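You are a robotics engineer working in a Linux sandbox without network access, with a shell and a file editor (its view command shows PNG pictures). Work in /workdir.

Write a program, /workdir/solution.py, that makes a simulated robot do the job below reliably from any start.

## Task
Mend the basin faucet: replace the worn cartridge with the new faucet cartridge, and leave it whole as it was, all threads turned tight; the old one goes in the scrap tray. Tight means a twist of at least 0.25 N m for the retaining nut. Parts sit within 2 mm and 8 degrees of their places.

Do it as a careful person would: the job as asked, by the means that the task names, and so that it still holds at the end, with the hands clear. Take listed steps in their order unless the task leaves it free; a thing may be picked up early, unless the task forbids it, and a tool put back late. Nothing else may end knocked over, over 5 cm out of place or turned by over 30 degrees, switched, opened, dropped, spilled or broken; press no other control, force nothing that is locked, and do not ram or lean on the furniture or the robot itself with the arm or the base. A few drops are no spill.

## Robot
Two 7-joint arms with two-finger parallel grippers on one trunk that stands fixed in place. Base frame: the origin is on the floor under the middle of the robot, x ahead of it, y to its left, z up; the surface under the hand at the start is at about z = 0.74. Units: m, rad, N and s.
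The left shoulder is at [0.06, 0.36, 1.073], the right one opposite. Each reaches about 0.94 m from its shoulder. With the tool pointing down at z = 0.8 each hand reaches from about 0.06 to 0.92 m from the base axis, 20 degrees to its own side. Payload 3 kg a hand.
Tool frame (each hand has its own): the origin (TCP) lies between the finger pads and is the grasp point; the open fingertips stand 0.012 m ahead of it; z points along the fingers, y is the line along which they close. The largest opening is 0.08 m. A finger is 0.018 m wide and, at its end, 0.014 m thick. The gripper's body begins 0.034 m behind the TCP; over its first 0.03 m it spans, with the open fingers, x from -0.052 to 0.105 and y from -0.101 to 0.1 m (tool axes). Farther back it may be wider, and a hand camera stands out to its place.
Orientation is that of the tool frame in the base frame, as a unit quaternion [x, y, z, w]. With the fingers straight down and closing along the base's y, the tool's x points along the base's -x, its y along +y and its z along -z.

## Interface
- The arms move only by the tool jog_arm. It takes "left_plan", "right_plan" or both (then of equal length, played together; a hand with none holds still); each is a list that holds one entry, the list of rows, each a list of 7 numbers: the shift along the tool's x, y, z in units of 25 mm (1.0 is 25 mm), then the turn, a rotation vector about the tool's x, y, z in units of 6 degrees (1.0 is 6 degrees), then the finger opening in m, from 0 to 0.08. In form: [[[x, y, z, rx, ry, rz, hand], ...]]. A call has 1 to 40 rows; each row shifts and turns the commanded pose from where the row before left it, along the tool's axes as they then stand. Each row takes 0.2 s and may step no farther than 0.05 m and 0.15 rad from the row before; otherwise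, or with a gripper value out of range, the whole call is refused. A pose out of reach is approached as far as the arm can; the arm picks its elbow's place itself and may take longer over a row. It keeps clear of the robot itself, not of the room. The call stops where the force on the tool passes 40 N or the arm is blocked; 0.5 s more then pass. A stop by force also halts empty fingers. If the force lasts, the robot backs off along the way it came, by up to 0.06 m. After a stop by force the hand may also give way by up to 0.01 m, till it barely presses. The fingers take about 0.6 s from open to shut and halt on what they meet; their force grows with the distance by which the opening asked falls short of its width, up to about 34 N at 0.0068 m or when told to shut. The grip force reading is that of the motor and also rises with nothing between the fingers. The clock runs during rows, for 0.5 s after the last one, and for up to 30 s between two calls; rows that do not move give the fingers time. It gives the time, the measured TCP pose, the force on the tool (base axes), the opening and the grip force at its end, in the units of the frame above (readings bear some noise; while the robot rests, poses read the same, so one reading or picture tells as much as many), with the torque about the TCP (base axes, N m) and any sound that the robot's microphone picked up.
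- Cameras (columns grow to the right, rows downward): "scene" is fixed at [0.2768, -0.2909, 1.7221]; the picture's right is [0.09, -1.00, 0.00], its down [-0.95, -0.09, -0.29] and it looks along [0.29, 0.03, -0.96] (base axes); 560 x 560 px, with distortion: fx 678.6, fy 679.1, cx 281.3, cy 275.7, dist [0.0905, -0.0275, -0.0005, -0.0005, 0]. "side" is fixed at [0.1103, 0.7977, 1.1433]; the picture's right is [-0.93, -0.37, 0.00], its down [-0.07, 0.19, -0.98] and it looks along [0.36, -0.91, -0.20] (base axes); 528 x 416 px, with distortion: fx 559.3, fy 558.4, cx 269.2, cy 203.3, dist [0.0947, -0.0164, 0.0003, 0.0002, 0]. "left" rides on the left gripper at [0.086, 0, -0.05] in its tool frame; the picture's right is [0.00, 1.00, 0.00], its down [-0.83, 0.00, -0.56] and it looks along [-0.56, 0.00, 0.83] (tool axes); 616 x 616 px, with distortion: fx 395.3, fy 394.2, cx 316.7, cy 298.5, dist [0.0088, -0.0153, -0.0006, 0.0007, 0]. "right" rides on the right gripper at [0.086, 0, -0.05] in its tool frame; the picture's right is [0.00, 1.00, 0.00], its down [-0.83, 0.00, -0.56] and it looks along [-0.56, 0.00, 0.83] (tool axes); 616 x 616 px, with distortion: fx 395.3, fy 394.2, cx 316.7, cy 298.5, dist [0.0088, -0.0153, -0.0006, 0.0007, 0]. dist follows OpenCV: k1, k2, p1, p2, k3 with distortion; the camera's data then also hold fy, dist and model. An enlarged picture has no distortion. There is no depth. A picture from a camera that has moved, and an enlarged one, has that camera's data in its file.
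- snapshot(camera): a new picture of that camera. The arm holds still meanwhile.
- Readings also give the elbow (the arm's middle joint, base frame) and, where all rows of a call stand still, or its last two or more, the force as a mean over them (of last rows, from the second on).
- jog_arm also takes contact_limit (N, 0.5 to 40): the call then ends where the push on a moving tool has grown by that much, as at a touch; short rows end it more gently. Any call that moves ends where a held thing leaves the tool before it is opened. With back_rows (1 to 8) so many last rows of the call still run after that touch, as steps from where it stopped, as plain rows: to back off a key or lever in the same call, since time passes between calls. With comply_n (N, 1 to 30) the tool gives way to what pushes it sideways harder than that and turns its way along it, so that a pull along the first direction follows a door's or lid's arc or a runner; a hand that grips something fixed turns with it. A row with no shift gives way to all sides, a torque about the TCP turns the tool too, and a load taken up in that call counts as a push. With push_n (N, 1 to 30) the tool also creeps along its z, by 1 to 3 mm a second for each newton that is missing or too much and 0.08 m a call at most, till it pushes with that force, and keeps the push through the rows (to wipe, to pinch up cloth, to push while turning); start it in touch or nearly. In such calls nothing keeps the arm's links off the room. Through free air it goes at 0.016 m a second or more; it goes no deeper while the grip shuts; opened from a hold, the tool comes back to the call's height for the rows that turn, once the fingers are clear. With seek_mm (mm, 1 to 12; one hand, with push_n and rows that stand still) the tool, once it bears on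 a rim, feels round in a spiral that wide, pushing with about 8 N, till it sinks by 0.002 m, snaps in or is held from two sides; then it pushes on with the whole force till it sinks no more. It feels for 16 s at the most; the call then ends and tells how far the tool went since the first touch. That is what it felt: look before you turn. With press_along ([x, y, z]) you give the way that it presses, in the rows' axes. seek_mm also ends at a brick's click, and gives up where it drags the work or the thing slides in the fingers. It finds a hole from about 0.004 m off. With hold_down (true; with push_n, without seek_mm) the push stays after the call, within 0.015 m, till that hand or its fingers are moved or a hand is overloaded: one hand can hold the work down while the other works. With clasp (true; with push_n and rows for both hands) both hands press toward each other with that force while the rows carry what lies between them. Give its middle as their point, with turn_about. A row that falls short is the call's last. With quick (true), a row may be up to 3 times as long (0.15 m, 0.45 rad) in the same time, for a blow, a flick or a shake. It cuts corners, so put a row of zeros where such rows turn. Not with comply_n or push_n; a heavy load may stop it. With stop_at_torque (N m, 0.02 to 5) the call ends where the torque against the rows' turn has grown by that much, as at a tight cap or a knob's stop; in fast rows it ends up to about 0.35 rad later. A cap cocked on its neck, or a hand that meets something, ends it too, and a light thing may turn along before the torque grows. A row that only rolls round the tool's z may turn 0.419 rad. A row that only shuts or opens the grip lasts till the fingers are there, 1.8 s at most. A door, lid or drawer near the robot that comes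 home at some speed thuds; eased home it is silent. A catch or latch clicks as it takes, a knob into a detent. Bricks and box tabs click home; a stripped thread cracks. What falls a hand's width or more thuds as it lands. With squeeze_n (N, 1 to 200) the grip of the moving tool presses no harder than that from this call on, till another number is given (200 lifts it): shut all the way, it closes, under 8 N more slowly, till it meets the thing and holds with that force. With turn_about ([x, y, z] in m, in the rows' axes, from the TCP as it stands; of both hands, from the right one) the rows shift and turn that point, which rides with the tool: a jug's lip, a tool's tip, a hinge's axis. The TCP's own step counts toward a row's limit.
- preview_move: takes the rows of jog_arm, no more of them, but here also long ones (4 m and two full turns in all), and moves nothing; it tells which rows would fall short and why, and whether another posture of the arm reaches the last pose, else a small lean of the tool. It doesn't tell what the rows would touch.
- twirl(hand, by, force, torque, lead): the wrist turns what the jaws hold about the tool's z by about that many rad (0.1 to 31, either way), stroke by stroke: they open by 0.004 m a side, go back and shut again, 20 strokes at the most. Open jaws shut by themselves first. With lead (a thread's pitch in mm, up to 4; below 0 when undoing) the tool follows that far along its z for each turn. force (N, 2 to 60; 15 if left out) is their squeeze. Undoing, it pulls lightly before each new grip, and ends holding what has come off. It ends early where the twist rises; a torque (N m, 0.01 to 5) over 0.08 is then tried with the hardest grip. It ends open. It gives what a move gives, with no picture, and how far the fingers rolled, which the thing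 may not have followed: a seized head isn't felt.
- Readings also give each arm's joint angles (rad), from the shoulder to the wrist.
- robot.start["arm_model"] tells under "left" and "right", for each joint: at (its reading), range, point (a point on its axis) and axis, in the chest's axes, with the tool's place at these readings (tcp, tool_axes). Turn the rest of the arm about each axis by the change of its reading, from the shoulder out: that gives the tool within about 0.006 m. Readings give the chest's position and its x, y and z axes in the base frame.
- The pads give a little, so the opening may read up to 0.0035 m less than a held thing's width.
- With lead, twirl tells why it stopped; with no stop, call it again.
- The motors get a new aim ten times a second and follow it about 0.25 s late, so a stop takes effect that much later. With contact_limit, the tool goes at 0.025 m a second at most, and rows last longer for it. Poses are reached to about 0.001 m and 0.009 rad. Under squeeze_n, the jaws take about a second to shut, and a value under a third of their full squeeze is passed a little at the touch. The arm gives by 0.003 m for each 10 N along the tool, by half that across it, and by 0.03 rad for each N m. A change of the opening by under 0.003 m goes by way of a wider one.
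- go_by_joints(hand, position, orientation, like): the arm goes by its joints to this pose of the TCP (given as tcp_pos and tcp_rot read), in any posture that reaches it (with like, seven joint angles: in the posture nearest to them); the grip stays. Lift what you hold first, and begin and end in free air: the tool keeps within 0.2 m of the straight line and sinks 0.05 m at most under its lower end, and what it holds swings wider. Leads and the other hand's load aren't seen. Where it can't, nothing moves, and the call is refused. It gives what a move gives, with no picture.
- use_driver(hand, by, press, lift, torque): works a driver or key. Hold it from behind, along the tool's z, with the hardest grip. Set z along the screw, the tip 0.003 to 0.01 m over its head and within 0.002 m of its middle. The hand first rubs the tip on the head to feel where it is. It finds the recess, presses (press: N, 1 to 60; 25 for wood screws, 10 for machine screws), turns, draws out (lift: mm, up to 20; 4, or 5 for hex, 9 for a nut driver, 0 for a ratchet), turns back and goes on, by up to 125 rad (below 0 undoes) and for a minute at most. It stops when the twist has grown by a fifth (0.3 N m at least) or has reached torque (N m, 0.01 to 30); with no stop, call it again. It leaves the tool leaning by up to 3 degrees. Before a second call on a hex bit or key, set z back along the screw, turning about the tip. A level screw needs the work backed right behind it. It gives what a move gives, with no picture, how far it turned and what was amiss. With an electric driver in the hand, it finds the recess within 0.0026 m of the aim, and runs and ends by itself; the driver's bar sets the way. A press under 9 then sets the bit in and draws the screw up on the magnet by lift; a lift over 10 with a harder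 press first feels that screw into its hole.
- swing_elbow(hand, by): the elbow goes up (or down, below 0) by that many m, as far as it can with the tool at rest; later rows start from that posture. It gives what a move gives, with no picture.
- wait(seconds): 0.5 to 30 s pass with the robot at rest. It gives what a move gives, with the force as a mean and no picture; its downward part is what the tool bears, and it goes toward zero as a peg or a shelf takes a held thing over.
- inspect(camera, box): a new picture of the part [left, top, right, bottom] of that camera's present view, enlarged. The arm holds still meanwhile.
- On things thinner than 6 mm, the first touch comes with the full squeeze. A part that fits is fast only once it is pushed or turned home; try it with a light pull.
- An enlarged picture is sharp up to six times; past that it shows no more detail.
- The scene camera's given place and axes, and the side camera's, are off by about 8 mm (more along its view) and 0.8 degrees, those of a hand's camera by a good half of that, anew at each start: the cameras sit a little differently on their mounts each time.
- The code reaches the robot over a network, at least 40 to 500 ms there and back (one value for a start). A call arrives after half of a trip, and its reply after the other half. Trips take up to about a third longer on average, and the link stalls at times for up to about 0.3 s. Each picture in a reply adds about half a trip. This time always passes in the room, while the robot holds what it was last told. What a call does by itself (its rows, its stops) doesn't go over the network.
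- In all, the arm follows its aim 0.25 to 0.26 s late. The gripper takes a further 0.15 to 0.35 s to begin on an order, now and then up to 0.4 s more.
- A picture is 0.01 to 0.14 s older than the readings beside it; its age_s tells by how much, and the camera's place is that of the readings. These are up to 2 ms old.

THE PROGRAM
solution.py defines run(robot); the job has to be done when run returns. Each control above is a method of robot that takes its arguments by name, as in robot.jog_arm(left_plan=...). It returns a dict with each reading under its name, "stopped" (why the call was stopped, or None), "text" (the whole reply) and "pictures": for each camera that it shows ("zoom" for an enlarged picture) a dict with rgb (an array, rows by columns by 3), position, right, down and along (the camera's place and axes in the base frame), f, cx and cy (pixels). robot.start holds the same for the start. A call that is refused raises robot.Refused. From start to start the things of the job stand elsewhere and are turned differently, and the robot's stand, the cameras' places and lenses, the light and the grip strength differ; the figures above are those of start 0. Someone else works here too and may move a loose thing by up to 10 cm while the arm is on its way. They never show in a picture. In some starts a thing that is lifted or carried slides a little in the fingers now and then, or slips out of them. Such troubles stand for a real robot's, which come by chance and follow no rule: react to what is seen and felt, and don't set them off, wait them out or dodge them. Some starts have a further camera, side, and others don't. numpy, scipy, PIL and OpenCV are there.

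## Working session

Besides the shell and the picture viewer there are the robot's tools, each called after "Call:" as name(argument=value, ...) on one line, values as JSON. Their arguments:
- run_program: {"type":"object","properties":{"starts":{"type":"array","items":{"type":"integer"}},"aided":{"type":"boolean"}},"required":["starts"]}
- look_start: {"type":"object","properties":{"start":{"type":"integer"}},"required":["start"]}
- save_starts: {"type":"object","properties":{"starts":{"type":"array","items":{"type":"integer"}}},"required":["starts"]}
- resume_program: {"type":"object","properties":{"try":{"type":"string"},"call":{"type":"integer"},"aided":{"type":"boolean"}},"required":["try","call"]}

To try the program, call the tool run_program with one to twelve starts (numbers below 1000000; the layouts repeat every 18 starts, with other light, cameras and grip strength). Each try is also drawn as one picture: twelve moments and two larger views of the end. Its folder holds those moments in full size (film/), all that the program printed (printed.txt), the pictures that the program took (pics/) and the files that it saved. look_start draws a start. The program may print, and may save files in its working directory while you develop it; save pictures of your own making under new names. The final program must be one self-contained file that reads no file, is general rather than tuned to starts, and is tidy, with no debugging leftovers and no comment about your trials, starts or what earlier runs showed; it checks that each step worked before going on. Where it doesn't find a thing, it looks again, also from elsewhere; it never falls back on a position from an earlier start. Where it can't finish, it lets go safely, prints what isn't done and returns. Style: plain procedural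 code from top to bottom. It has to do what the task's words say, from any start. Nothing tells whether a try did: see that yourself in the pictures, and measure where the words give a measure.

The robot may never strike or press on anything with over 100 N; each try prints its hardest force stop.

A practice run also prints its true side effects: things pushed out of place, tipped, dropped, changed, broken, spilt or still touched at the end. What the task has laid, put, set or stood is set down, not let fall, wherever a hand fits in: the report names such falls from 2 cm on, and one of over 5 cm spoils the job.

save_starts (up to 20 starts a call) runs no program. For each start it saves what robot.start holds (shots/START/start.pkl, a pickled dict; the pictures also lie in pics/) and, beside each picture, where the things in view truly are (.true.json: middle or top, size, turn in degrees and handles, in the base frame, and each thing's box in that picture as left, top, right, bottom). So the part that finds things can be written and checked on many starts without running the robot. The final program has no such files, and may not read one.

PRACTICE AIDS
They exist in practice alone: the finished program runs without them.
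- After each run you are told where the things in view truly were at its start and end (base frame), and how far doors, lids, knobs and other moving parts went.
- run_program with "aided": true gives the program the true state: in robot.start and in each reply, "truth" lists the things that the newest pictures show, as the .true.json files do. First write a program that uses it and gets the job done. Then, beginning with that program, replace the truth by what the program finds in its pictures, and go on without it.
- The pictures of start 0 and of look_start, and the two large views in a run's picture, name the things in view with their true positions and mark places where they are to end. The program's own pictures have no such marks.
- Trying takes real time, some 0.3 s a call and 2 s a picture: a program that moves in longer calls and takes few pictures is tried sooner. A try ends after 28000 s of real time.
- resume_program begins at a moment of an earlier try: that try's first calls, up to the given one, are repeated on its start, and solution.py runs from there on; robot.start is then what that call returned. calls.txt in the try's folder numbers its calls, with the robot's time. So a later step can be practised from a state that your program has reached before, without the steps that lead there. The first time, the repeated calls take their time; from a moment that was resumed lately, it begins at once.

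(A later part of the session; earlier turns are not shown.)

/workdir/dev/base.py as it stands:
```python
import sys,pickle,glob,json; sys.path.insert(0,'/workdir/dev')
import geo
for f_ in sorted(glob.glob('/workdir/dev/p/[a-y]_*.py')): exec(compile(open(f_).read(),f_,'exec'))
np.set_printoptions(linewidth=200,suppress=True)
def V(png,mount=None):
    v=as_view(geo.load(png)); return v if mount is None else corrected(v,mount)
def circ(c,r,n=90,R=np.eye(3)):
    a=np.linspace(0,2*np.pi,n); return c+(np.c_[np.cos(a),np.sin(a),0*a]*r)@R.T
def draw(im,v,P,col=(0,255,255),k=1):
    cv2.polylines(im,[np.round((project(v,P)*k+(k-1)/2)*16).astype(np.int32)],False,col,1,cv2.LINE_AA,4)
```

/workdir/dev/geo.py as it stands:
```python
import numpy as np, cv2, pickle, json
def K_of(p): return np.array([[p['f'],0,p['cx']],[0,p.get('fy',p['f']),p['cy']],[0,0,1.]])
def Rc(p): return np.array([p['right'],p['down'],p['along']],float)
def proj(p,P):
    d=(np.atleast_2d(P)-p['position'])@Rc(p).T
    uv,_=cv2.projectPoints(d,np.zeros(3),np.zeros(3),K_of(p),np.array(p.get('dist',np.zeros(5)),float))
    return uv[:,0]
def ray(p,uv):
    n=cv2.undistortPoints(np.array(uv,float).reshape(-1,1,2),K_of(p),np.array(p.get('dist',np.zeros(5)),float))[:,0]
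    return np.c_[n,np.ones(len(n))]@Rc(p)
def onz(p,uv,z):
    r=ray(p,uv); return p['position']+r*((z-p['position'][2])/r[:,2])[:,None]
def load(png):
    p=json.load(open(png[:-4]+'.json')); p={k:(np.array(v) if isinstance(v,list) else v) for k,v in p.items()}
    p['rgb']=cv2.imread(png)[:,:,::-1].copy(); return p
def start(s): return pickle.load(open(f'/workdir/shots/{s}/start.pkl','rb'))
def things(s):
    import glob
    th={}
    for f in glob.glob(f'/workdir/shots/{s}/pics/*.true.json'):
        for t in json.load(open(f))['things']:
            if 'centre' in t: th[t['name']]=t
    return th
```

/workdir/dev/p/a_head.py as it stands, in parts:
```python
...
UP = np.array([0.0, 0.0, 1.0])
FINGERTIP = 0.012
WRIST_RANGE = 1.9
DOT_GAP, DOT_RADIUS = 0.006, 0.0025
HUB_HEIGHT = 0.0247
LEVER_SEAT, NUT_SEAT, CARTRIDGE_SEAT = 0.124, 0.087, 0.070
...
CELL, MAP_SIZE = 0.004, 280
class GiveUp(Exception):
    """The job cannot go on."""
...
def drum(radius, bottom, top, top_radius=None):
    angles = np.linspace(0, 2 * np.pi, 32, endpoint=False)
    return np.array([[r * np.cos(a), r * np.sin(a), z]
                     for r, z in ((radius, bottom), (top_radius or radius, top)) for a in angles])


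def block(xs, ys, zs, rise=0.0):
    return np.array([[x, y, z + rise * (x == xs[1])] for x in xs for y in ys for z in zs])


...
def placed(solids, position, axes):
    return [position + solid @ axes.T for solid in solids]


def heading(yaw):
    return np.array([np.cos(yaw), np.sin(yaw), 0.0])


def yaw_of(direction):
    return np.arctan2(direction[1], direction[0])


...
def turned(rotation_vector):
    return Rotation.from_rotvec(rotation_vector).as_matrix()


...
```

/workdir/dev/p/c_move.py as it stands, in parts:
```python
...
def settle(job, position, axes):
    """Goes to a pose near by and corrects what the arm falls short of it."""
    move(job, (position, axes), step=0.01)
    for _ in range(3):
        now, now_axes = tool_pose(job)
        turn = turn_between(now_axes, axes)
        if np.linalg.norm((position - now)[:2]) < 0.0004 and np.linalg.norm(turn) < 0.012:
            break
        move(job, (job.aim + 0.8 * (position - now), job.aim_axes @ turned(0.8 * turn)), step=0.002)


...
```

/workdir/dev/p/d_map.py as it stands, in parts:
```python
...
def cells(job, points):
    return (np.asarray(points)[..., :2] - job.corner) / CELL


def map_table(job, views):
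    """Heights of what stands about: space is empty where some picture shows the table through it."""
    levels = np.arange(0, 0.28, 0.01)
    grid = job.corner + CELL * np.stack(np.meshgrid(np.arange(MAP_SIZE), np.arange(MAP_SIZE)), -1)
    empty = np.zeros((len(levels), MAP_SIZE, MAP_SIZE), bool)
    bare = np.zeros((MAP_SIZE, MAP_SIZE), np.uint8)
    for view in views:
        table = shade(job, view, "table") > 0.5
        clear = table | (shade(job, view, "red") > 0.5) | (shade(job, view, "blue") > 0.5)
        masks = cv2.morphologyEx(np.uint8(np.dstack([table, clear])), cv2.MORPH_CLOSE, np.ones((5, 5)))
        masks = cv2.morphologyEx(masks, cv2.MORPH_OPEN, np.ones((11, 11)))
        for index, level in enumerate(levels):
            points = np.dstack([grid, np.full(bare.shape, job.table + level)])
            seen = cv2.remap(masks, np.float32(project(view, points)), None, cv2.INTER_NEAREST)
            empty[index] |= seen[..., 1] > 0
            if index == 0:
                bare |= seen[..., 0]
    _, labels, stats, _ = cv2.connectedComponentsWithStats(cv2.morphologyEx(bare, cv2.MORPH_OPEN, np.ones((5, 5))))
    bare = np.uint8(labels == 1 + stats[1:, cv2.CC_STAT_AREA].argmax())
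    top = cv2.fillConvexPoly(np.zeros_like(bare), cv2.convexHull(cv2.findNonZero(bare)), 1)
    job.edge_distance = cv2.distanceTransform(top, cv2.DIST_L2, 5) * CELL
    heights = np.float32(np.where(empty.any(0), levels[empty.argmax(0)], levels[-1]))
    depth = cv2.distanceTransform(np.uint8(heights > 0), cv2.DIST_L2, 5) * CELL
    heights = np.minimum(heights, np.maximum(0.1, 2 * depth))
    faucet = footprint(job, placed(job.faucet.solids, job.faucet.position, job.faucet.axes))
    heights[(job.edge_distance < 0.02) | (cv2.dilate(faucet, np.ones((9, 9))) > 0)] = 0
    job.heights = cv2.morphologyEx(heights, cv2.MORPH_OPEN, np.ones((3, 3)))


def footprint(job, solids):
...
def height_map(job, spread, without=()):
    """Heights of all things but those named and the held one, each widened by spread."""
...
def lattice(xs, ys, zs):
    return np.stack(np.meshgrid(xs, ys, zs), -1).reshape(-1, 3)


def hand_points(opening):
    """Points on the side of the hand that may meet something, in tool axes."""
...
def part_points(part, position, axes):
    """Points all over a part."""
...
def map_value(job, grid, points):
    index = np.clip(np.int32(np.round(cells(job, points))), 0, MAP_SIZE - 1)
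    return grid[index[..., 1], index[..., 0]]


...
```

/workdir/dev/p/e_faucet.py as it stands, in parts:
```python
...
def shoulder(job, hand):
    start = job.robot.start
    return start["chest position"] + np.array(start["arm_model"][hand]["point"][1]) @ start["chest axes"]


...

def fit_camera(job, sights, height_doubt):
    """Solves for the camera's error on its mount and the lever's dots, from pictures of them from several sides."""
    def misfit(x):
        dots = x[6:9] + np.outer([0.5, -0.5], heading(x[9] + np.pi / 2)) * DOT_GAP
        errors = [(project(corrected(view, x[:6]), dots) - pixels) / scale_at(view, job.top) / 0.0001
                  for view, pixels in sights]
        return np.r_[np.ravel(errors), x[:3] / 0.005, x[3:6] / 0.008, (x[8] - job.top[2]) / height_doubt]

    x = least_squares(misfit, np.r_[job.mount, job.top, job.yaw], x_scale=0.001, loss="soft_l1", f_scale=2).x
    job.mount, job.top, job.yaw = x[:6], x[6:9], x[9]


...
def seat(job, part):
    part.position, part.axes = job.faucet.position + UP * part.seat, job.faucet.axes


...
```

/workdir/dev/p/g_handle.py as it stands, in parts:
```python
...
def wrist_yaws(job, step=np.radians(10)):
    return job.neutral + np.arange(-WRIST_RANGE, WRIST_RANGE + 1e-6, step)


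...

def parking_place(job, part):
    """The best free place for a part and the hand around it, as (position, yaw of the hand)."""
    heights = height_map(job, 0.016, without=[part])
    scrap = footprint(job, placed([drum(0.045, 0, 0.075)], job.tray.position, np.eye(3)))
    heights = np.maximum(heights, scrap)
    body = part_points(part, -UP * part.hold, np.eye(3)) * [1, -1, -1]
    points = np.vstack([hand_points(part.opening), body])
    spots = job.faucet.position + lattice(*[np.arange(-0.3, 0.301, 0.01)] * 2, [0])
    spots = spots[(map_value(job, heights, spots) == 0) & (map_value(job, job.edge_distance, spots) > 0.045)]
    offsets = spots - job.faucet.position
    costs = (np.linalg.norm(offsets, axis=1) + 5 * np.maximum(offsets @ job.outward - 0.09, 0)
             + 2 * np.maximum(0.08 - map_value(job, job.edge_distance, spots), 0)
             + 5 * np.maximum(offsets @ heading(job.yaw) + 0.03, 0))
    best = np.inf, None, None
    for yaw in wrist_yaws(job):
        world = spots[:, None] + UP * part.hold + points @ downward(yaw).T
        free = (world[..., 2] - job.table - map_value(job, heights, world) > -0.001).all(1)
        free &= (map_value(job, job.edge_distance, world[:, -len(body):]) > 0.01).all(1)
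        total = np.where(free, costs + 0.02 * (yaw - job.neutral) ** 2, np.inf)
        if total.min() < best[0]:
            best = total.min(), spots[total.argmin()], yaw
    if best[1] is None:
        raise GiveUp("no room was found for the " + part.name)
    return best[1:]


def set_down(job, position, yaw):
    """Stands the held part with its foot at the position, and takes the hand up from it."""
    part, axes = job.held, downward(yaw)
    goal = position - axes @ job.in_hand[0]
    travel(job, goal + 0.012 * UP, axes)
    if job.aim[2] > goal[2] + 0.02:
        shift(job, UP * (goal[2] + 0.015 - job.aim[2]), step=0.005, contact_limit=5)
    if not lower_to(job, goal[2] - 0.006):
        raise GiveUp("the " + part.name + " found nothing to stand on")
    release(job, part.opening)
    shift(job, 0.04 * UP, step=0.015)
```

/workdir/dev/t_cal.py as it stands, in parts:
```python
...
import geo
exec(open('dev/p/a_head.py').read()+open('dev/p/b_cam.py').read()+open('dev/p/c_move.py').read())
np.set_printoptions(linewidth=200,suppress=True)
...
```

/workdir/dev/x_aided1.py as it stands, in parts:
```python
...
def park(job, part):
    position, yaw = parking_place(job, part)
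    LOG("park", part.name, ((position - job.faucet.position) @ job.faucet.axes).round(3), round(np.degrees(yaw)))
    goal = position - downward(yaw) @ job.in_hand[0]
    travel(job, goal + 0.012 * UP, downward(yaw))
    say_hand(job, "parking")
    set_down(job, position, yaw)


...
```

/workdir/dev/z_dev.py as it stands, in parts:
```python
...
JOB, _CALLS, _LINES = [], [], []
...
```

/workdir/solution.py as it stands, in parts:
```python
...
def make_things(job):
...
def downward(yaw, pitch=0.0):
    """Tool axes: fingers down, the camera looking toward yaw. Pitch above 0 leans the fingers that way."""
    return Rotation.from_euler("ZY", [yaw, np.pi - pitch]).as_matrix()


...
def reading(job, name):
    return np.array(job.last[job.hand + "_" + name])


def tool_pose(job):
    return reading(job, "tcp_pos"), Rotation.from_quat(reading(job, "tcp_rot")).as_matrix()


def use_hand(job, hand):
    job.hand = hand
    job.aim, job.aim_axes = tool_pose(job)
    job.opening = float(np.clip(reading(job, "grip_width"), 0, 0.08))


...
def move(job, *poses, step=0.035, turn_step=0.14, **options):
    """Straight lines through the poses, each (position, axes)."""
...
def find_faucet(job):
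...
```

View /workdir/runs/010_start2/film.png

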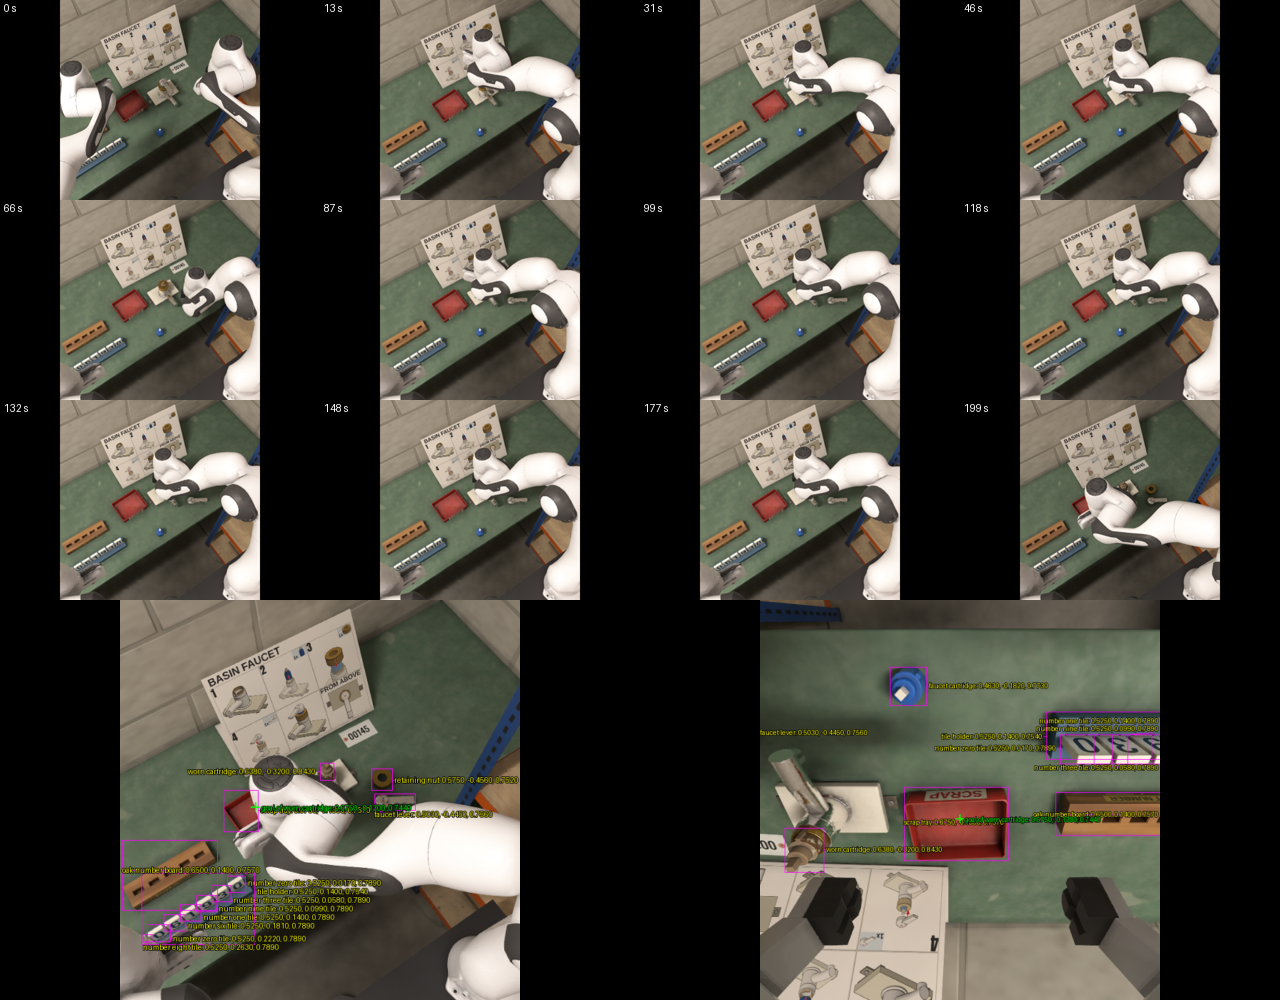

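```bash
cd /workdir; cat > dev/x_elbow.py <<'E'


def run(robot):
    job = SimpleNamespace(robot=robot, last=robot.start, mount=np.zeros(6), table=0.74, held=None)
    make_things(job); JOB.append(job)
    find_faucet(job)
    def say(tag): print(tag, tool_pose(job)[0], reading(job, "elbow").round(2), reading(job, "joint angles").round(2), job.last["stopped"] or "")
    P = np.r_[job.top[:2], 1.0]
    move(job, (P + [0, 0, 0.05], downward(job.yaw))); say("start")
    p, a = tool_pose(job)
    like = reading(job, "joint angles") + [0.8, 0, -0.8, 0, 0.5, 0, 0]
    job.last = robot.go_by_joints(hand=job.hand, position=p.tolist(), orientation=Rotation.from_matrix(a).as_quat().tolist(), like=like.tolist())
    use_hand(job, job.hand); say("joints")
    for y in (0, 1.0, 1.9, 0, -1.0, -1.9, 0):
        move(job, (P, downward(job.neutral + y))); say(y)
    for i in range(3):
        move(job, (P + [-0.15, 0.2, 0], downward(job.neutral)), (P, downward(job.neutral))); say("loop")
    job.last = robot.swing_elbow(hand=job.hand, by=-0.02); use_hand(job, job.hand); say("swing")
    move(job, (P + [-0.1, -0.1, -0.1], downward(job.neutral + 0.9))); say("out")
    move(job, (P, downward(job.neutral))); say("back")
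E
cat dev/p/[a-y]_*.py dev/x_elbow.py dev/z_dev.py > solution.py; python3 - <<'E'
import sys; sys.path.insert(0,'dev'); import geo
for s in range(18):
    t=geo.things(s); print(s,t['retaining nut']['centre'][:2],end='; ')
print(geo.start(0)['arm_model']['right']['range'],geo.start(0)['arm_model']['right']['axis'])
E
```

```text
0 [0.64, -0.32]; 1 [0.75, 0.297]; 2 [0.64, -0.32]; 3 [0.64, -0.32]; 4 [0.64, -0.32]; 5 [0.59, -0.32]; 6 [0.54, -0.32]; 7 [0.74, -0.32]; 8 [0.59, -0.32]; 9 [0.54, -0.32]; 10 [0.54, -0.32]; 11 [0.64, -0.32]; 12 [0.54, -0.32]; 13 [0.59, -0.32]; 14 [0.54, -0.32]; 15 [0.64, -0.32]; 16 [0.64, -0.32]; 17 [0.54, -0.32]; [[-2.86234, 2.86234], [-1.72788, 1.72788], [-2.86234, 2.86234], [0.10472, 3.03687], [-2.86234, 2.86234], [-0.57596, 3.12414], [-3.64774, 2.07694]] [[0.0, 0.0, 1.0], [0.279, 0.9603, 0.0], [-0.3158, 0.0918, 0.9444], [0.2797, 0.9601, 0.0002], [0.8251, -0.2403, -0.5113], [0.2795, 0.9601, -0.0001], [-0.0002, 0.0, -1.0]]
```

Call:
run_program(starts=[2])

```text
start 2: the program ran to its end; ended at 49 s after 17 calls; force stops 0; side effects: none; picture: runs/011_start2/film.png
truly, at the start (base frame, m): faucet cartridge middle [0.463, -0.182, 0.773], turned -138.0 degrees; retaining nut middle [0.64, -0.32, 0.839], turned -90.0 degrees; faucet lever middle [0.609, -0.32, 0.88], turned -90.0 degrees; worn cartridge middle [0.638, -0.32, 0.843], turned -90.0 degrees; scrap tray top [0.675, -0.13, 0.744], turned -87.0 degrees; number zero tile middle [0.525, 0.017, 0.789], turned -90.0 degrees; number three tile middle [0.525, 0.058, 0.789], turned -90.0 degrees; number nine tile middle [0.525, 0.099, 0.789], turned -90.0 degrees; number one tile middle [0.525, 0.14, 0.789], turned -90.0 degrees; oak number board middle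 [0.65, 0.14, 0.757], turned -90.0 degrees; number six tile middle [0.525, 0.181, 0.789], turned -90.0 degrees; scrap tray middle [0.675, -0.13, 0.757], turned -87.0 degrees; tile holder middle [0.525, 0.14, 0.754], turned -90.0 degrees; number zero tile middle [0.525, 0.222, 0.789], turned -90.0 degrees; measuring jug middle [0.22, -0.773, 1.02], turned 180.0 degrees
truly, at the end (base frame, m): faucet cartridge middle [0.463, -0.182, 0.773], turned -138.0 degrees; retaining nut middle [0.64, -0.32, 0.839], turned -90.0 degrees; faucet lever middle [0.609, -0.32, 0.88], turned -90.0 degrees; worn cartridge middle [0.638, -0.32, 0.843], turned -90.0 degrees; scrap tray top [0.675, -0.13, 0.744], turned -87.0 degrees; leaflet middle [0.876, -0.365, 0.873], turned -92.0 degrees; scrap tray middle [0.675, -0.13, 0.757], turned -87.0 degrees; number six tile middle [0.525, 0.181, 0.789], turned -90.0 degrees; number zero tile middle [0.525, 0.222, 0.789], turned -90.0 degrees; number zero tile middle [0.525, 0.017, 0.789], turned -90.0 degrees; number one tile middle [0.525, 0.14, 0.789], turned -90.0 degrees; number eight tile middle [0.525, 0.263, 0.789], turned -90.0 degrees; number nine tile middle [0.525, 0.099, 0.789], turned -90.0 degrees; number three tile middle [0.525, 0.058, 0.789], turned -90.0 degrees; tile holder middle [0.525, 0.14, 0.754], turned -90.0 degrees
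start [ 0.6216 -0.3173  1.0499] [ 0.16 -0.35  1.38] [-0.07  0.07  0.15  2.04 -0.01  1.03  0.08] 
joints [ 0.6221 -0.317   1.0501] [ 0.16 -0.34  1.38] [ 0.71  0.08 -0.64  2.04  0.06  1.03  0.03] 
0 [ 0.6209 -0.3185  0.9998] [ 0.18 -0.33  1.38] [ 0.68  0.15 -0.62  2.11  0.1   0.92 -0.07] 
1.0 [ 0.6205 -0.3182  1.0001] [ 0.18 -0.33  1.38] [ 0.58  0.14 -0.52  2.11  0.08  0.91 -1.06] 
1.9 [ 0.6209 -0.3184  0.9997] [ 0.18 -0.33  1.38] [ 0.5   0.13 -0.44  2.11  0.07  0.91 -1.95] 
0 [ 0.6207 -0.3186  1.0001] [ 0.18 -0.33  1.38] [ 0.67  0.14 -0.61  2.11  0.1   0.91 -0.06] 
-1.0 [ 0.6205 -0.318   0.9997] [ 0.18 -0.32  1.37] [ 0.79  0.16 -0.73  2.11  0.13  0.92  0.91] 
-1.9 [ 0.6207 -0.3184  0.9997] [ 0.18 -0.32  1.37] [ 0.85  0.17 -0.79  2.11  0.15  0.92  1.8 ] 
0 [ 0.6201 -0.3185  0.9992] [ 0.18 -0.33  1.38] [ 0.71  0.15 -0.65  2.11  0.11  0.92 -0.08] 
loop [ 0.6201 -0.3185  0.9994] [ 0.18 -0.33  1.38] [ 0.72  0.15 -0.66  2.11  0.11  0.92 -0.08] 
loop [ 0.6209 -0.3187  1.0006] [ 0.18 -0.33  1.38] [ 0.72  0.15 -0.66  2.1   0.11  0.92 -0.08] 
loop [ 0.6204 -0.3183  0.999 ] [ 0.18 -0.32  1.37] [ 0.73  0.16 -0.67  2.11  0.11  0.92 -0.08] 
swing [ 0.6204 -0.3183  0.9993] [ 0.17 -0.26  1.36] [ 1.26  0.35 -1.25  2.09  0.4   0.97 -0.28] 
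out [ 0.5198 -0.4177  0.9007] [ 0.16 -0.33  1.38] [ 1.08  0.13 -1.18  2.52  0.22  0.59 -1.26] 
back [ 0.621  -0.3172  0.9997] [ 0.18 -0.25  1.36] [ 1.25  0.35 -1.24  2.09  0.4   0.97 -0.28]
```

```bash
cd /workdir; python3 - <<'E'
s=open('dev/p/a_head.py').read()
s=s.replace("WRIST_RANGE = 1.9\n","WRIST_RANGE = 1.9\nELBOW_IN = [1.25, 0.4, -1.25, 2.0, 0.45, 1.0, -0.3]\n")
open('dev/p/a_head.py','w').write(s)
s=open('dev/p/e_faucet.py').read()
s=s.replace('''def fit_camera(''','''def tuck_elbow(job):
    """Leans the elbow toward the robot's middle, away from whatever stands beside the robot."""
    position, axes = tool_pose(job)
    job.last = job.robot.go_by_joints(hand=job.hand, position=position.tolist(), like=ELBOW_IN,
                                      orientation=Rotation.from_matrix(axes).as_quat().tolist())
    use_hand(job, job.hand)


def fit_camera(''')
s=s.replace('''downward(job.yaw)))
    for ahead, height, turn''','''downward(job.yaw)))
    tuck_elbow(job)
    for ahead, height, turn''')
open('dev/p/e_faucet.py','w').write(s)
s=open('dev/p/g_handle.py').read()
a=s.index('def parking_place'); b=s.index('def set_down')
s=s[:a]+'''def parking_place(job, part, reserved=()):
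    """The best free place for a part and the hand around it, as (position, yaw of the hand)."""
    scrap = placed([drum(0.035, 0, 0.075)], job.tray.position, np.eye(3))
    heights = np.maximum(height_map(job, 0.012, without=[part]), footprint(job, [*scrap, *reserved]))
    body = part_points(part, -UP * part.hold, np.eye(3)) * [1, -1, -1]
    points = np.vstack([hand_points(part.opening), body])
    spots = job.faucet.position + lattice(*[np.arange(-0.35, 0.351, 0.007)] * 2, [0])
    spots = spots[(map_value(job, heights, spots) == 0) & (map_value(job, job.edge_distance, spots) > 0.038)]
    offsets = spots - job.faucet.position
    costs = (np.linalg.norm(offsets, axis=1) + 10 * np.maximum(offsets @ job.outward - 0.09, 0)
             + 2 * np.maximum(0.07 - map_value(job, job.edge_distance, spots), 0)
             + 5 * np.maximum(offsets @ heading(job.yaw) + 0.03, 0))
    spots, costs = spots[costs < 0.7], costs[costs < 0.7]
    best = np.inf, None, None
    for yaw in wrist_yaws(job):
        world = spots[:, None] + UP * part.hold + points @ downward(yaw).T
        free = (world[..., 2] - job.table - map_value(job, heights, world) > -0.001).all(1)
        free &= (map_value(job, job.edge_distance, world[:, -len(body):]) > 0.005).all(1)
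        total = np.where(free, costs + 0.015 * (yaw - job.neutral) ** 2, np.inf)
        if total.min() < best[0]:
            best = total.min(), spots[total.argmin()], yaw
    if best[1] is None:
        raise GiveUp("no room was found for the " + part.name)
    return best[1:]


'''+s[b:]
open('dev/p/g_handle.py','w').write(s)
E
cat > dev/fake.py <<'E'
def fake_job(s):
    T=geo.things(s); job=SimpleNamespace(table=0.74,held=None); make_things(job)
    A=np.array(T['retaining nut']['centre']); job.yaw=np.radians(T['retaining nut']['yaw']+90)
    job.faucet.position=np.r_[A[:2],0.74]; job.faucet.axes=turned(UP*(job.yaw+np.pi)); job.corner=A[:2]-CELL*MAP_SIZE/2
    for p in (job.lever,job.nut,job.old): seat(job,p)
    t=T['scrap tray']; job.tray.position=np.r_[t['centre'][:2],.74]; job.tray.axes=turned(UP*np.radians(t['yaw']))
    t=T['faucet cartridge']; job.new.position=np.r_[t['centre'][:2],.74]; job.new.axes=turned(UP*np.radians(t['yaw']-90))
    sol=[]
    for n,h in (('leaflet',.1),('tile holder',.1),('oak number board',.08)):
        if n in T:
            t=T[n]; a,b=np.array(t['size'][:2])/2; sol+=placed([block((-a,a),(-b,b),(0,h))],np.r_[t['centre'][:2],.74],turned(UP*np.radians(t['yaw'])))
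    sol+=placed([block((-.065,-.03),(.12,.21),(0,.04))],job.faucet.position,job.faucet.axes)
    job.heights=footprint(job,sol)
    g=job.corner+CELL*np.stack(np.meshgrid(np.arange(MAP_SIZE),np.arange(MAP_SIZE)),-1)
    job.edge_distance=np.maximum((g-A[:2])@heading(job.yaw)[:2]+.222,0)
    job.hand='left' if A[1]>0 else 'right'; sh=np.array([.06,.36*np.sign(A[1]),0]); job.neutral=yaw_of(A-sh)
    job.outward=heading(job.neutral+np.pi/2*np.sign(A[1]))
    return job
def map_pic(job,extra=()):
    H=height_map(job,0); im=cv2.applyColorMap(np.clip(H/0.15*255,0,255).astype(np.uint8),cv2.COLORMAP_JET); im[job.edge_distance==0]=0
    im=cv2.resize(im,None,fx=2,fy=2,interpolation=0)
    for P in extra: cv2.polylines(im,[cv2.convexHull(np.int32(cells(job,P)*2))],True,(255,255,255),1)
    return im[180:460,130:350] if job.hand=='right' else im[160:440,130:350]
E
cat > dev/t_park.py <<'E'
exec(open('dev/base.py').read()); exec(open('dev/fake.py').read())
import time
ims=[]
for s in range(18):
    job=fake_job(s); ex=[]; t=time.time(); out=[]
    spot,yaw=parking_place(job,job.nut)
    res=placed([block((-.037,.037),(-.06,.06),(0,.03))],spot,turned(UP*yaw))
    for part,r in ((job.lever,res),(job.nut,())):
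        p,y=parking_place(job,part,r); part.position=p; part.axes=turned(UP*(y+np.pi))
        ex.append(p+hand_points(part.opening)@downward(y).T); out+=[((p-job.faucet.position)@job.faucet.axes)[:2].round(3),round(np.degrees(y))]
    print(s,*out,round(time.time()-t,1))
    ims.append(map_pic(job,ex))
cv2.imwrite('pics/m.png',np.vstack([np.hstack(ims[i:i+6]) for i in (0,6,12)]))
E
python3 dev/t_park.py
```

```text
0 [0.182 0.112] 75 [0.091 0.091] 65 6.0
1 [0.045 0.163] -34 [ 0.089 -0.089] -34 10.5
2 [0.182 0.112] 75 [0.091 0.091] 65 5.6
3 [ 0.105 -0.189] 15 [ 0.133 -0.084] -45 4.9
4 [0.182 0.112] 75 [0.091 0.091] 65 4.3
5 [ 0.126 -0.091] -55 [0.091 0.091] 65 4.9
6 [ 0.105 -0.182] -84 [0.091 0.091] 66 5.7Traceback (most recent call last):
  File "/workdir/dev/t_park.py", line 5, in <module>
    job=fake_job(s); ex=[]; t=time.time(); out=[]
  File "<string>", line 6, in fake_job
KeyError: 'scrap tray'
```

View /workdir/pics/m.png

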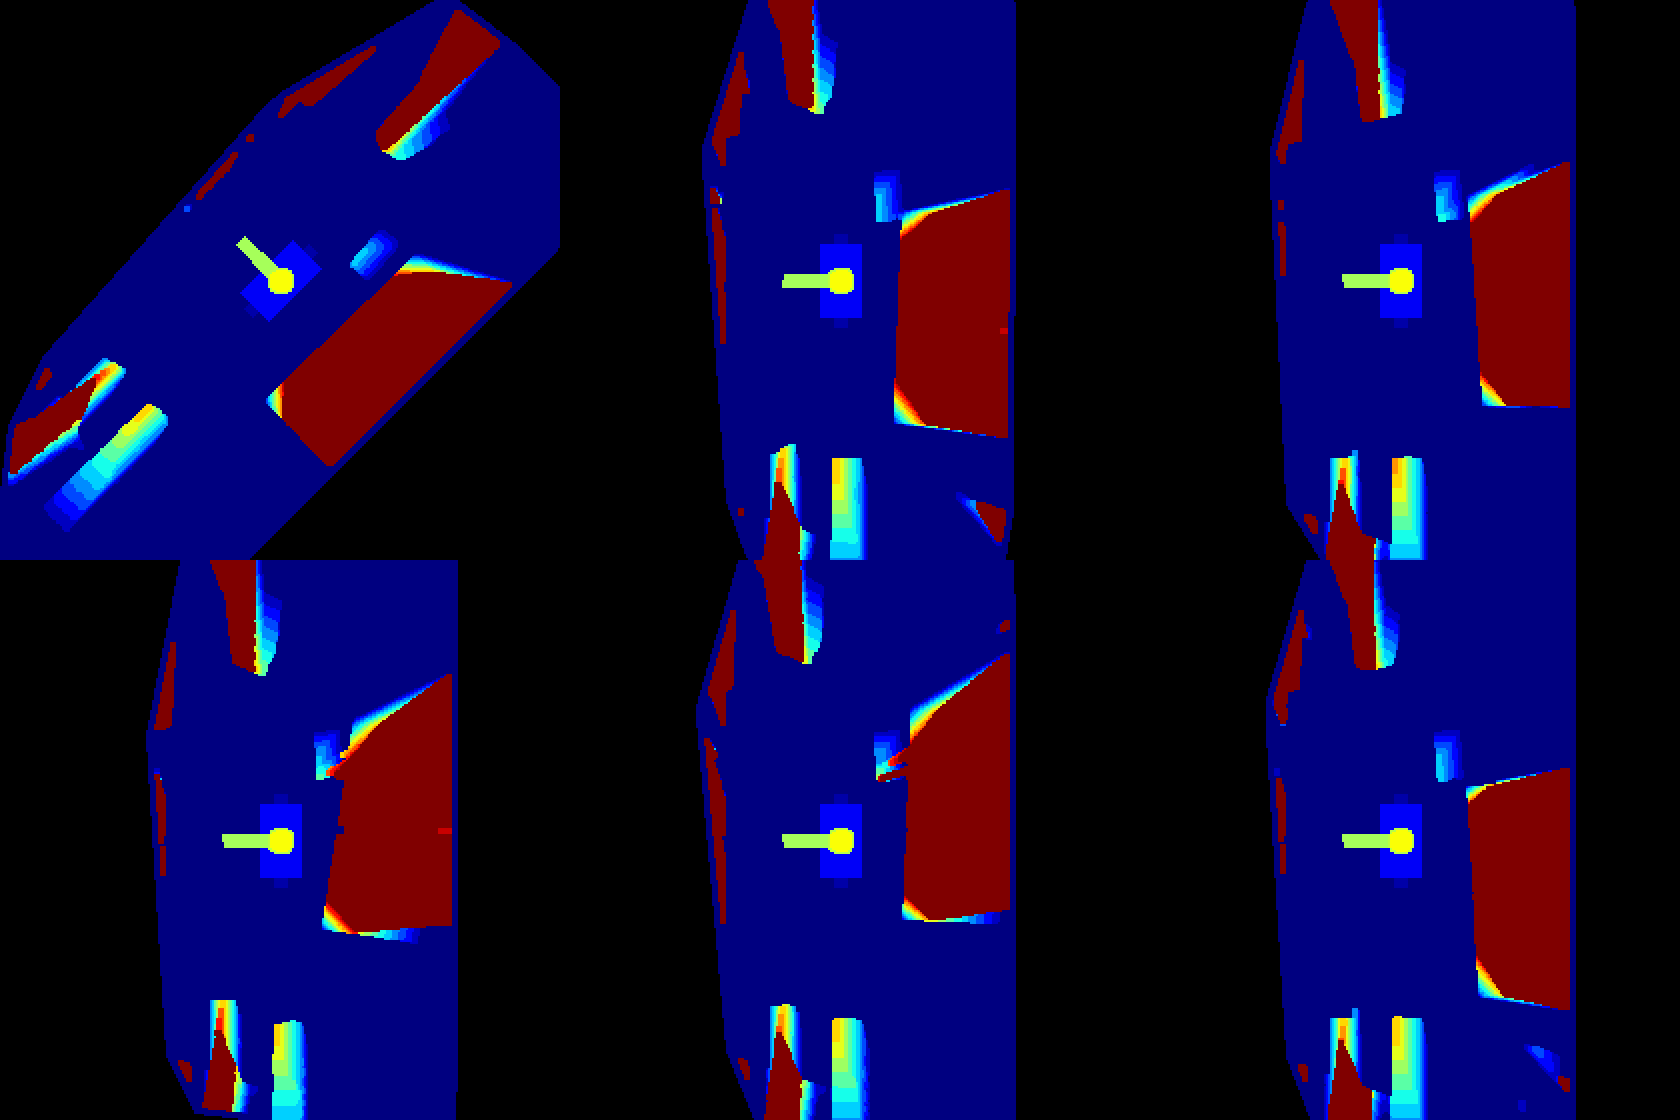

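```bash
cd /workdir; python3 - <<'E'
s=open('dev/p/g_handle.py').read()
a=s.index('def parking_place'); b=s.index('def set_down')
s=s[:a]+'''def parking_places(job, part):
    """Free places for a part and the hand around it, best first, as rows of cost, x, y and the hand's yaw."""
    scrap = footprint(job, placed([drum(0.035, 0, 0.075)], job.tray.position, np.eye(3)))
    heights = np.maximum(height_map(job, 0.012, without=[part]), scrap)
    body = part_points(part, -UP * part.hold, np.eye(3))[::3] * [1, -1, -1]
    points = np.vstack([hand_points(part.opening), body])
    spots = job.faucet.position + lattice(*[np.arange(-0.32, 0.321, 0.008)] * 2, [0])
    offsets, edge = spots - job.faucet.position, map_value(job, job.edge_distance, spots)
    costs = (np.linalg.norm(offsets, axis=1) + 5 * np.maximum(offsets @ job.outward - 0.1, 0)
             + 2 * np.maximum(0.07 - edge, 0) + 5 * np.maximum(offsets @ heading(job.yaw) + 0.03, 0))
    usable = (map_value(job, heights, spots) == 0) & (edge > 0.038) & (costs < 0.6)
    spots, costs = spots[usable], costs[usable]
    places = []
    for yaw in wrist_yaws(job):
        world = spots[:, None] + UP * part.hold + points @ downward(yaw).T
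        free = (world[..., 2] - job.table - map_value(job, heights, world) > -0.001).all(1)
        free &= (map_value(job, job.edge_distance, world[:, -len(body):]) > 0.005).all(1)
        places += [(cost + 0.015 * (yaw - job.neutral) ** 2, *spot[:2], yaw)
                   for cost, spot in zip(costs[free], spots[free])]
    if not places:
        raise GiveUp("no room was found for the " + part.name)
    return np.array(sorted(places))


def lever_place(job):
    """A parking place for the lever that leaves a good one for the nut."""
    levers, nuts = parking_places(job, job.lever)[:3000], parking_places(job, job.nut)[:3000]
    nut_and_fingers = nuts[:, None, 1:3] + [[-0.045], [0], [0.045]] * np.c_[-np.sin(nuts[:, 3]), np.cos(nuts[:, 3])][:, None]
    totals = []
    for cost, x, y, yaw in levers:
        handle = -heading(yaw)[:2]
        offsets = nut_and_fingers - [x, y]
        gaps = np.linalg.norm(offsets - np.clip(offsets @ handle, 0, 0.08)[..., None] * handle, axis=2)
        totals.append(cost + nuts[(gaps > [0.048, 0.066, 0.048]).all(1), 0].min(initial=1.0))
    return levers[np.argmin(totals)]


'''+s[b:]
open('dev/p/g_handle.py','w').write(s)
s=open('dev/p/d_map.py').read()
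s=s.replace('''    job.heights = cv2.morphologyEx(heights, cv2.MORPH_OPEN, np.ones((3, 3)))
''','''    beside_robot = (grid - shoulder(job, job.hand)[:2]) @ job.outward[:2] > 0.15
    heights[(job.edge_distance == 0) & beside_robot] = 0.15
    job.heights = cv2.morphologyEx(heights, cv2.MORPH_OPEN, np.ones((3, 3)))
''')
open('dev/p/d_map.py','w').write(s)
s=open('dev/fake.py').read()
s=s.replace("    return job\n","    job.heights[(job.edge_distance==0)&((g-sh[:2])@job.outward[:2]>0.15)]=0.15\n    return job\n")
s=s.replace("T=geo.things(s);","T=geo.things(s); T.setdefault('scrap tray',dict(centre=[.61,-.23,.757],yaw=-85));")
open('dev/fake.py','w').write(s)
E
cat > dev/t_park.py <<'E'
exec(open('dev/base.py').read()); exec(open('dev/fake.py').read())
import time
ims=[]
for s in range(18):
    try: job=fake_job(s)
    except KeyError as e: print(s,e); ims.append(ims[-1]*0); continue
    ex=[]; t=time.time(); out=[]
    for part in (job.lever,job.nut):
        c,x,y_,y=lever_place(job) if part is job.lever else parking_places(job,part)[0]
        p=np.array([x,y_,.74]); part.position=p; part.axes=turned(UP*(y+np.pi))
        ex.append(p+hand_points(part.opening)@downward(y).T); out+=[((p-job.faucet.position)@job.faucet.axes)[:2].round(3),round(np.degrees(y)),round(c,2)]
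    print(s,*out,round(time.time()-t,1))
    ims.append(map_pic(job,ex))
cv2.imwrite('pics/m.png',np.vstack([np.hstack(ims[i:i+6]) for i in (0,6,12)]))
E
python3 dev/t_park.py
```

```text
0 [0.056 0.104] 75 0.14 [0.144 0.08 ] 45 0.17 2.8
1 [0.034 0.158] 46 0.17 [ 0.091 -0.091] -34 0.13 7.3
2 [0.056 0.104] 75 0.14 [0.144 0.08 ] 45 0.17 2.9
3 [ 0.104 -0.144] -5 0.18 [ 0.128 -0.08 ] -65 0.17 3.2
4 [0.072 0.104] 85 0.16 [0.152 0.064] 45 0.17 2.3
5 [0.056 0.104] 75 0.14 [ 0.12  -0.088] -55 0.16 2.7
6 [0.056 0.104] 76 0.14 [0.144 0.072] 46 0.17 3.0
7 [0.056 0.104] 75 0.14 [0.144 0.072] 55 0.17 2.8
8 [ 0.064 -0.152] -5 0.17 [ 0.088 -0.088] -75 0.15 5.6
9 [0.056 0.104] 76 0.14 [0.144 0.072] 46 0.17 3.1
10 [0.056 0.104] 76 0.14 [0.144 0.072] 46 0.17 3.1
11 [0.056 0.104] 75 0.14 [0.144 0.08 ] 45 0.17 3.1
12 [0.056 0.104] 76 0.14 [0.144 0.072] 46 0.17 2.5
13 [0.056 0.104] 75 0.14 [0.152 0.064] 45 0.17 2.9
14 [0.056 0.104] 76 0.14 [0.144 0.072] 46 0.17 2.8
15 [0.056 0.104] 75 0.14 [0.144 0.08 ] 45 0.17 2.9
16 [0.056 0.104] 75 0.14 [0.144 0.08 ] 45 0.17 2.8
17 [ 0.064 -0.152] -4 0.17 [ 0.088 -0.088] -74 0.15 4.4
```

View /workdir/pics/m.png

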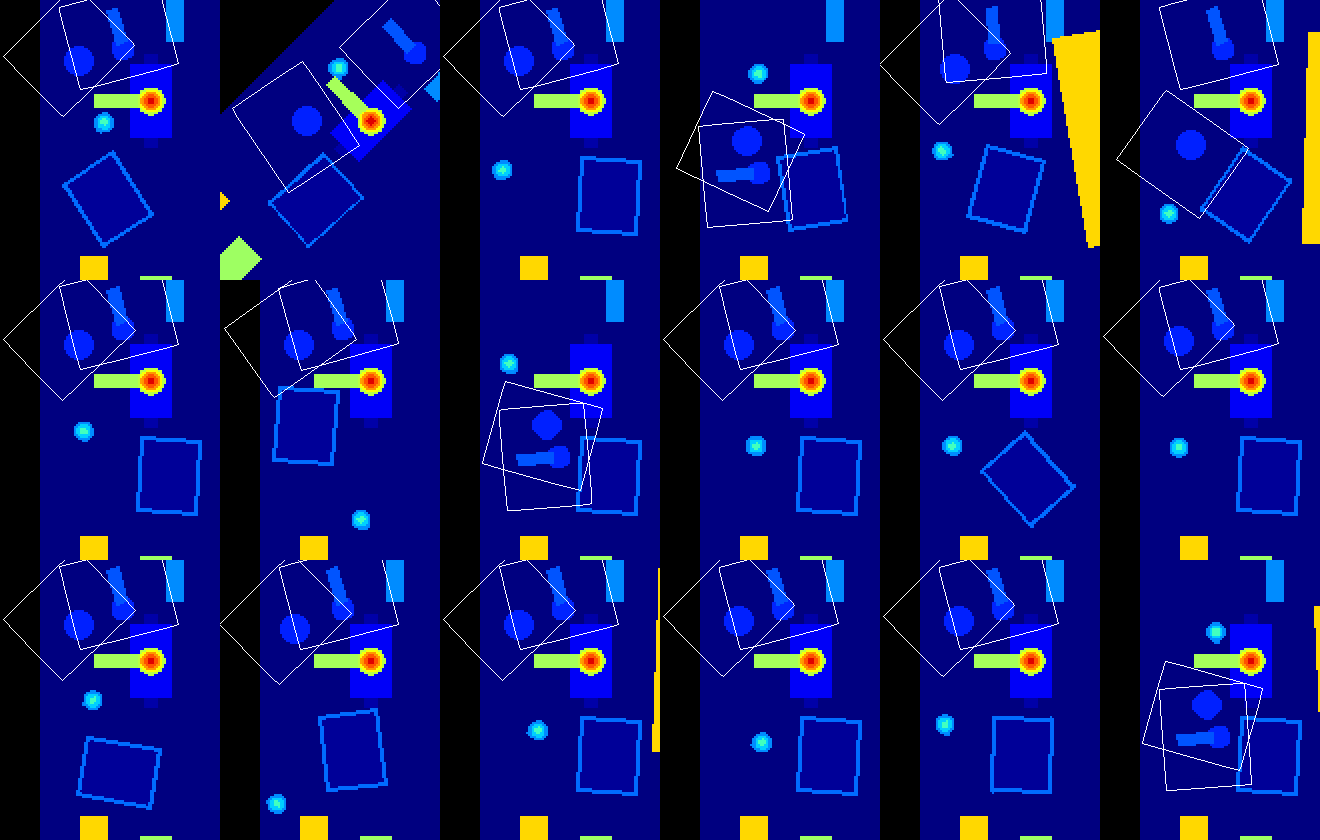

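```bash
cd /workdir; python3 - <<'E'
s=open('dev/x_aided1.py').read()
s=s.replace('''    position, yaw = parking_place(job, part)
''','''    _, x, y, yaw = lever_place(job) if part is job.lever else parking_places(job, part)[0]
    position = np.array([x, y, job.table])
''')
open('dev/x_aided1.py','w').write(s)
s=open('dev/p/c_move.py').read()
s=s.replace("< 0.0004 and","< 0.0006 and")
open('dev/p/c_move.py','w').write(s)
E
cat dev/p/[a-y]_*.py dev/x_aided1.py dev/z_dev.py > solution.py
```

```text
(no output)
```

Call:
run_program(starts=[2,6,7], aided=true)

```text
start 2: the program ran to its end; ended at 43 s after 23 calls; force stops 0; side effects: none; picture: runs/012_start2/film.png
truly, at the start (base frame, m): faucet cartridge middle [0.463, -0.182, 0.773], turned -138.0 degrees; retaining nut middle [0.64, -0.32, 0.839], turned -90.0 degrees; faucet lever middle [0.609, -0.32, 0.88], turned -90.0 degrees; worn cartridge middle [0.638, -0.32, 0.843], turned -90.0 degrees; scrap tray top [0.675, -0.13, 0.744], turned -87.0 degrees; number zero tile middle [0.525, 0.017, 0.789], turned -90.0 degrees; number three tile middle [0.525, 0.058, 0.789], turned -90.0 degrees; number nine tile middle [0.525, 0.099, 0.789], turned -90.0 degrees; number one tile middle [0.525, 0.14, 0.789], turned -90.0 degrees; oak number board middle [0.65, 0.14, 0.757], turned -90.0 degrees; number six tile middle [0.525, 0.181, 0.789], turned -90.0 degrees; scrap tray middle [0.675, -0.13, 0.757], turned -87.0 degrees; tile holder middle [0.525, 0.14, 0.754], turned -90.0 degrees; number zero tile middle [0.525, 0.222, 0.789], turned -90.0 degrees; measuring jug middle [0.22, -0.773, 1.02], turned 180.0 degrees
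truly, at the end (base frame, m): faucet cartridge middle [0.463, -0.182, 0.773], turned -138.0 degrees; retaining nut middle [0.64, -0.32, 0.839], turned -90.0 degrees; faucet lever middle [0.609, -0.32, 0.88], turned -90.0 degrees; worn cartridge middle [0.638, -0.32, 0.843], turned -90.0 degrees; scrap tray top [0.675, -0.13, 0.744], turned -87.0 degrees; scrap tray middle [0.675, -0.13, 0.757], turned -87.0 degrees; leaflet middle [0.876, -0.365, 0.873], turned -92.0 degrees; number six tile middle [0.525, 0.181, 0.789], turned -90.0 degrees; number zero tile middle [0.525, 0.222, 0.789], turned -90.0 degrees; number one tile middle [0.525, 0.14, 0.789], turned -90.0 degrees; number eight tile middle [0.525, 0.263, 0.789], turned -90.0 degrees; number nine tile middle [0.525, 0.099, 0.789], turned -90.0 degrees; number zero tile middle [0.525, 0.017, 0.789], turned -90.0 degrees; number three tile middle [0.525, 0.058, 0.789], turned -90.0 degrees; tile holder middle [0.525, 0.14, 0.754], turned -90.0 degrees
CRASH

start 6: the program ran to its end; ended at 36 s after 23 calls; force stops 0; side effects: none; picture: runs/012_start6/film.png
truly, at the start (base frame, m): faucet cartridge middle [0.405, -0.22, 0.773], turned 171.0 degrees; retaining nut middle [0.54, -0.32, 0.839], turned -90.0 degrees; faucet lever middle [0.509, -0.32, 0.88], turned -90.0 degrees; worn cartridge middle [0.538, -0.32, 0.843], turned -90.0 degrees; scrap tray top [0.575, -0.13, 0.744], turned -87.0 degrees; number zero tile middle [0.425, 0.017, 0.789], turned -90.0 degrees; number three tile middle [0.425, 0.058, 0.789], turned -90.0 degrees; number nine tile middle [0.425, 0.099, 0.789], turned -90.0 degrees; number one tile middle [0.425, 0.14, 0.789], turned -90.0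 degrees; oak number board middle [0.55, 0.14, 0.757], turned -90.0 degrees; number six tile middle [0.425, 0.181, 0.789], turned -90.0 degrees; scrap tray middle [0.575, -0.13, 0.757], turned -87.0 degrees; tile holder middle [0.425, 0.14, 0.754], turned -90.0 degrees; number zero tile middle [0.425, 0.222, 0.789], turned -90.0 degrees; measuring jug middle [0.12, -0.773, 1.02], turned 180.0 degrees
truly, at the end (base frame, m): faucet cartridge middle [0.405, -0.22, 0.773], turned 171.0 degrees; retaining nut middle [0.54, -0.32, 0.839], turned -90.0 degrees; faucet lever middle [0.509, -0.32, 0.88], turned -90.0 degrees; worn cartridge middle [0.538, -0.32, 0.843], turned -90.0 degrees; scrap tray top [0.575, -0.13, 0.744], turned -87.0 degrees; scrap tray middle [0.575, -0.13, 0.757], turned -87.0 degrees; number six tile middle [0.425, 0.181, 0.789], turned -90.0 degrees; number one tile middle [0.425, 0.14, 0.789], turned -90.0 degrees; number zero tile middle [0.425, 0.222, 0.789], turned -90.0 degrees; number nine tile middle [0.425, 0.099, 0.789], turned -90.0 degrees; number eight tile middle [0.425, 0.263, 0.789], turned -90.0 degrees; number three tile middle [0.425, 0.058, 0.789], turned -90.0 degrees; leaflet middle [0.781, -0.284, 0.873], turned -94.0 degrees; number zero tile middle [0.425, 0.017, 0.789], turned -90.0 degrees; tile holder middle [0.425, 0.14, 0.754], turned -90.0 degrees
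CRASH

start 7: the program ran to its end; ended at 209 s after 120 calls; force stops 0; side effects: none; picture: runs/012_start7/film.png
truly, at the start (base frame, m): faucet cartridge middle [0.72, -0.043, 0.773], turned 144.0 degrees; retaining nut middle [0.74, -0.32, 0.839], turned -90.0 degrees; faucet lever middle [0.709, -0.32, 0.88], turned -90.0 degrees; worn cartridge middle [0.738, -0.32, 0.843], turned -90.0 degrees; scrap tray top [0.607, -0.226, 0.744], turned 84.0 degrees; number zero tile middle [0.625, 0.017, 0.789], turned -90.0 degrees; number three tile middle [0.625, 0.058, 0.789], turned -90.0 degrees; number nine tile middle [0.625, 0.099, 0.789], turned -90.0 degrees; number one tile middle [0.625, 0.14, 0.789], turned -90.0 degrees; number six tile middle [0.625, 0.181, 0.789], turned -90.0 degrees; measuring jug middle [0.32, -0.773, 1.02], turned 180.0 degrees; tile holder middle [0.625, 0.14, 0.754], turned -90.0 degrees; number zero tile middle [0.625, 0.222, 0.789], turned -90.0 degrees
truly, at the end (base frame, m): faucet cartridge middle [0.72, -0.043, 0.773], turned 144.0 degrees; retaining nut middle [0.595, -0.399, 0.752], turned -70.0 degrees; faucet lever middle [0.665, -0.453, 0.756], turned -16.0 degrees; worn cartridge middle [0.607, -0.226, 0.777], turned -90.0 degrees; scrap tray top [0.607, -0.226, 0.744], turned 84.0 degrees; number zero tile middle [0.625, 0.017, 0.789], turned -90.0 degrees; number three tile middle [0.625, 0.058, 0.789], turned -90.0 degrees; scrap tray middle [0.607, -0.226, 0.757], turned 84.0 degrees; number nine tile middle [0.625, 0.099, 0.789], turned -90.0 degrees; number one tile middle [0.625, 0.14, 0.789], turned -90.0 degrees; tile holder middle [0.625, 0.14, 0.754], turned -90.0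 degrees; number six tile middle [0.625, 0.181, 0.789], turned -90.0 degrees; oak number board middle [0.75, 0.14, 0.757], turned -90.0 degrees; number zero tile middle [0.625, 0.222, 0.789], turned -90.0 degrees; number eight tile middle [0.625, 0.263, 0.789], turned -90.0 degrees
```

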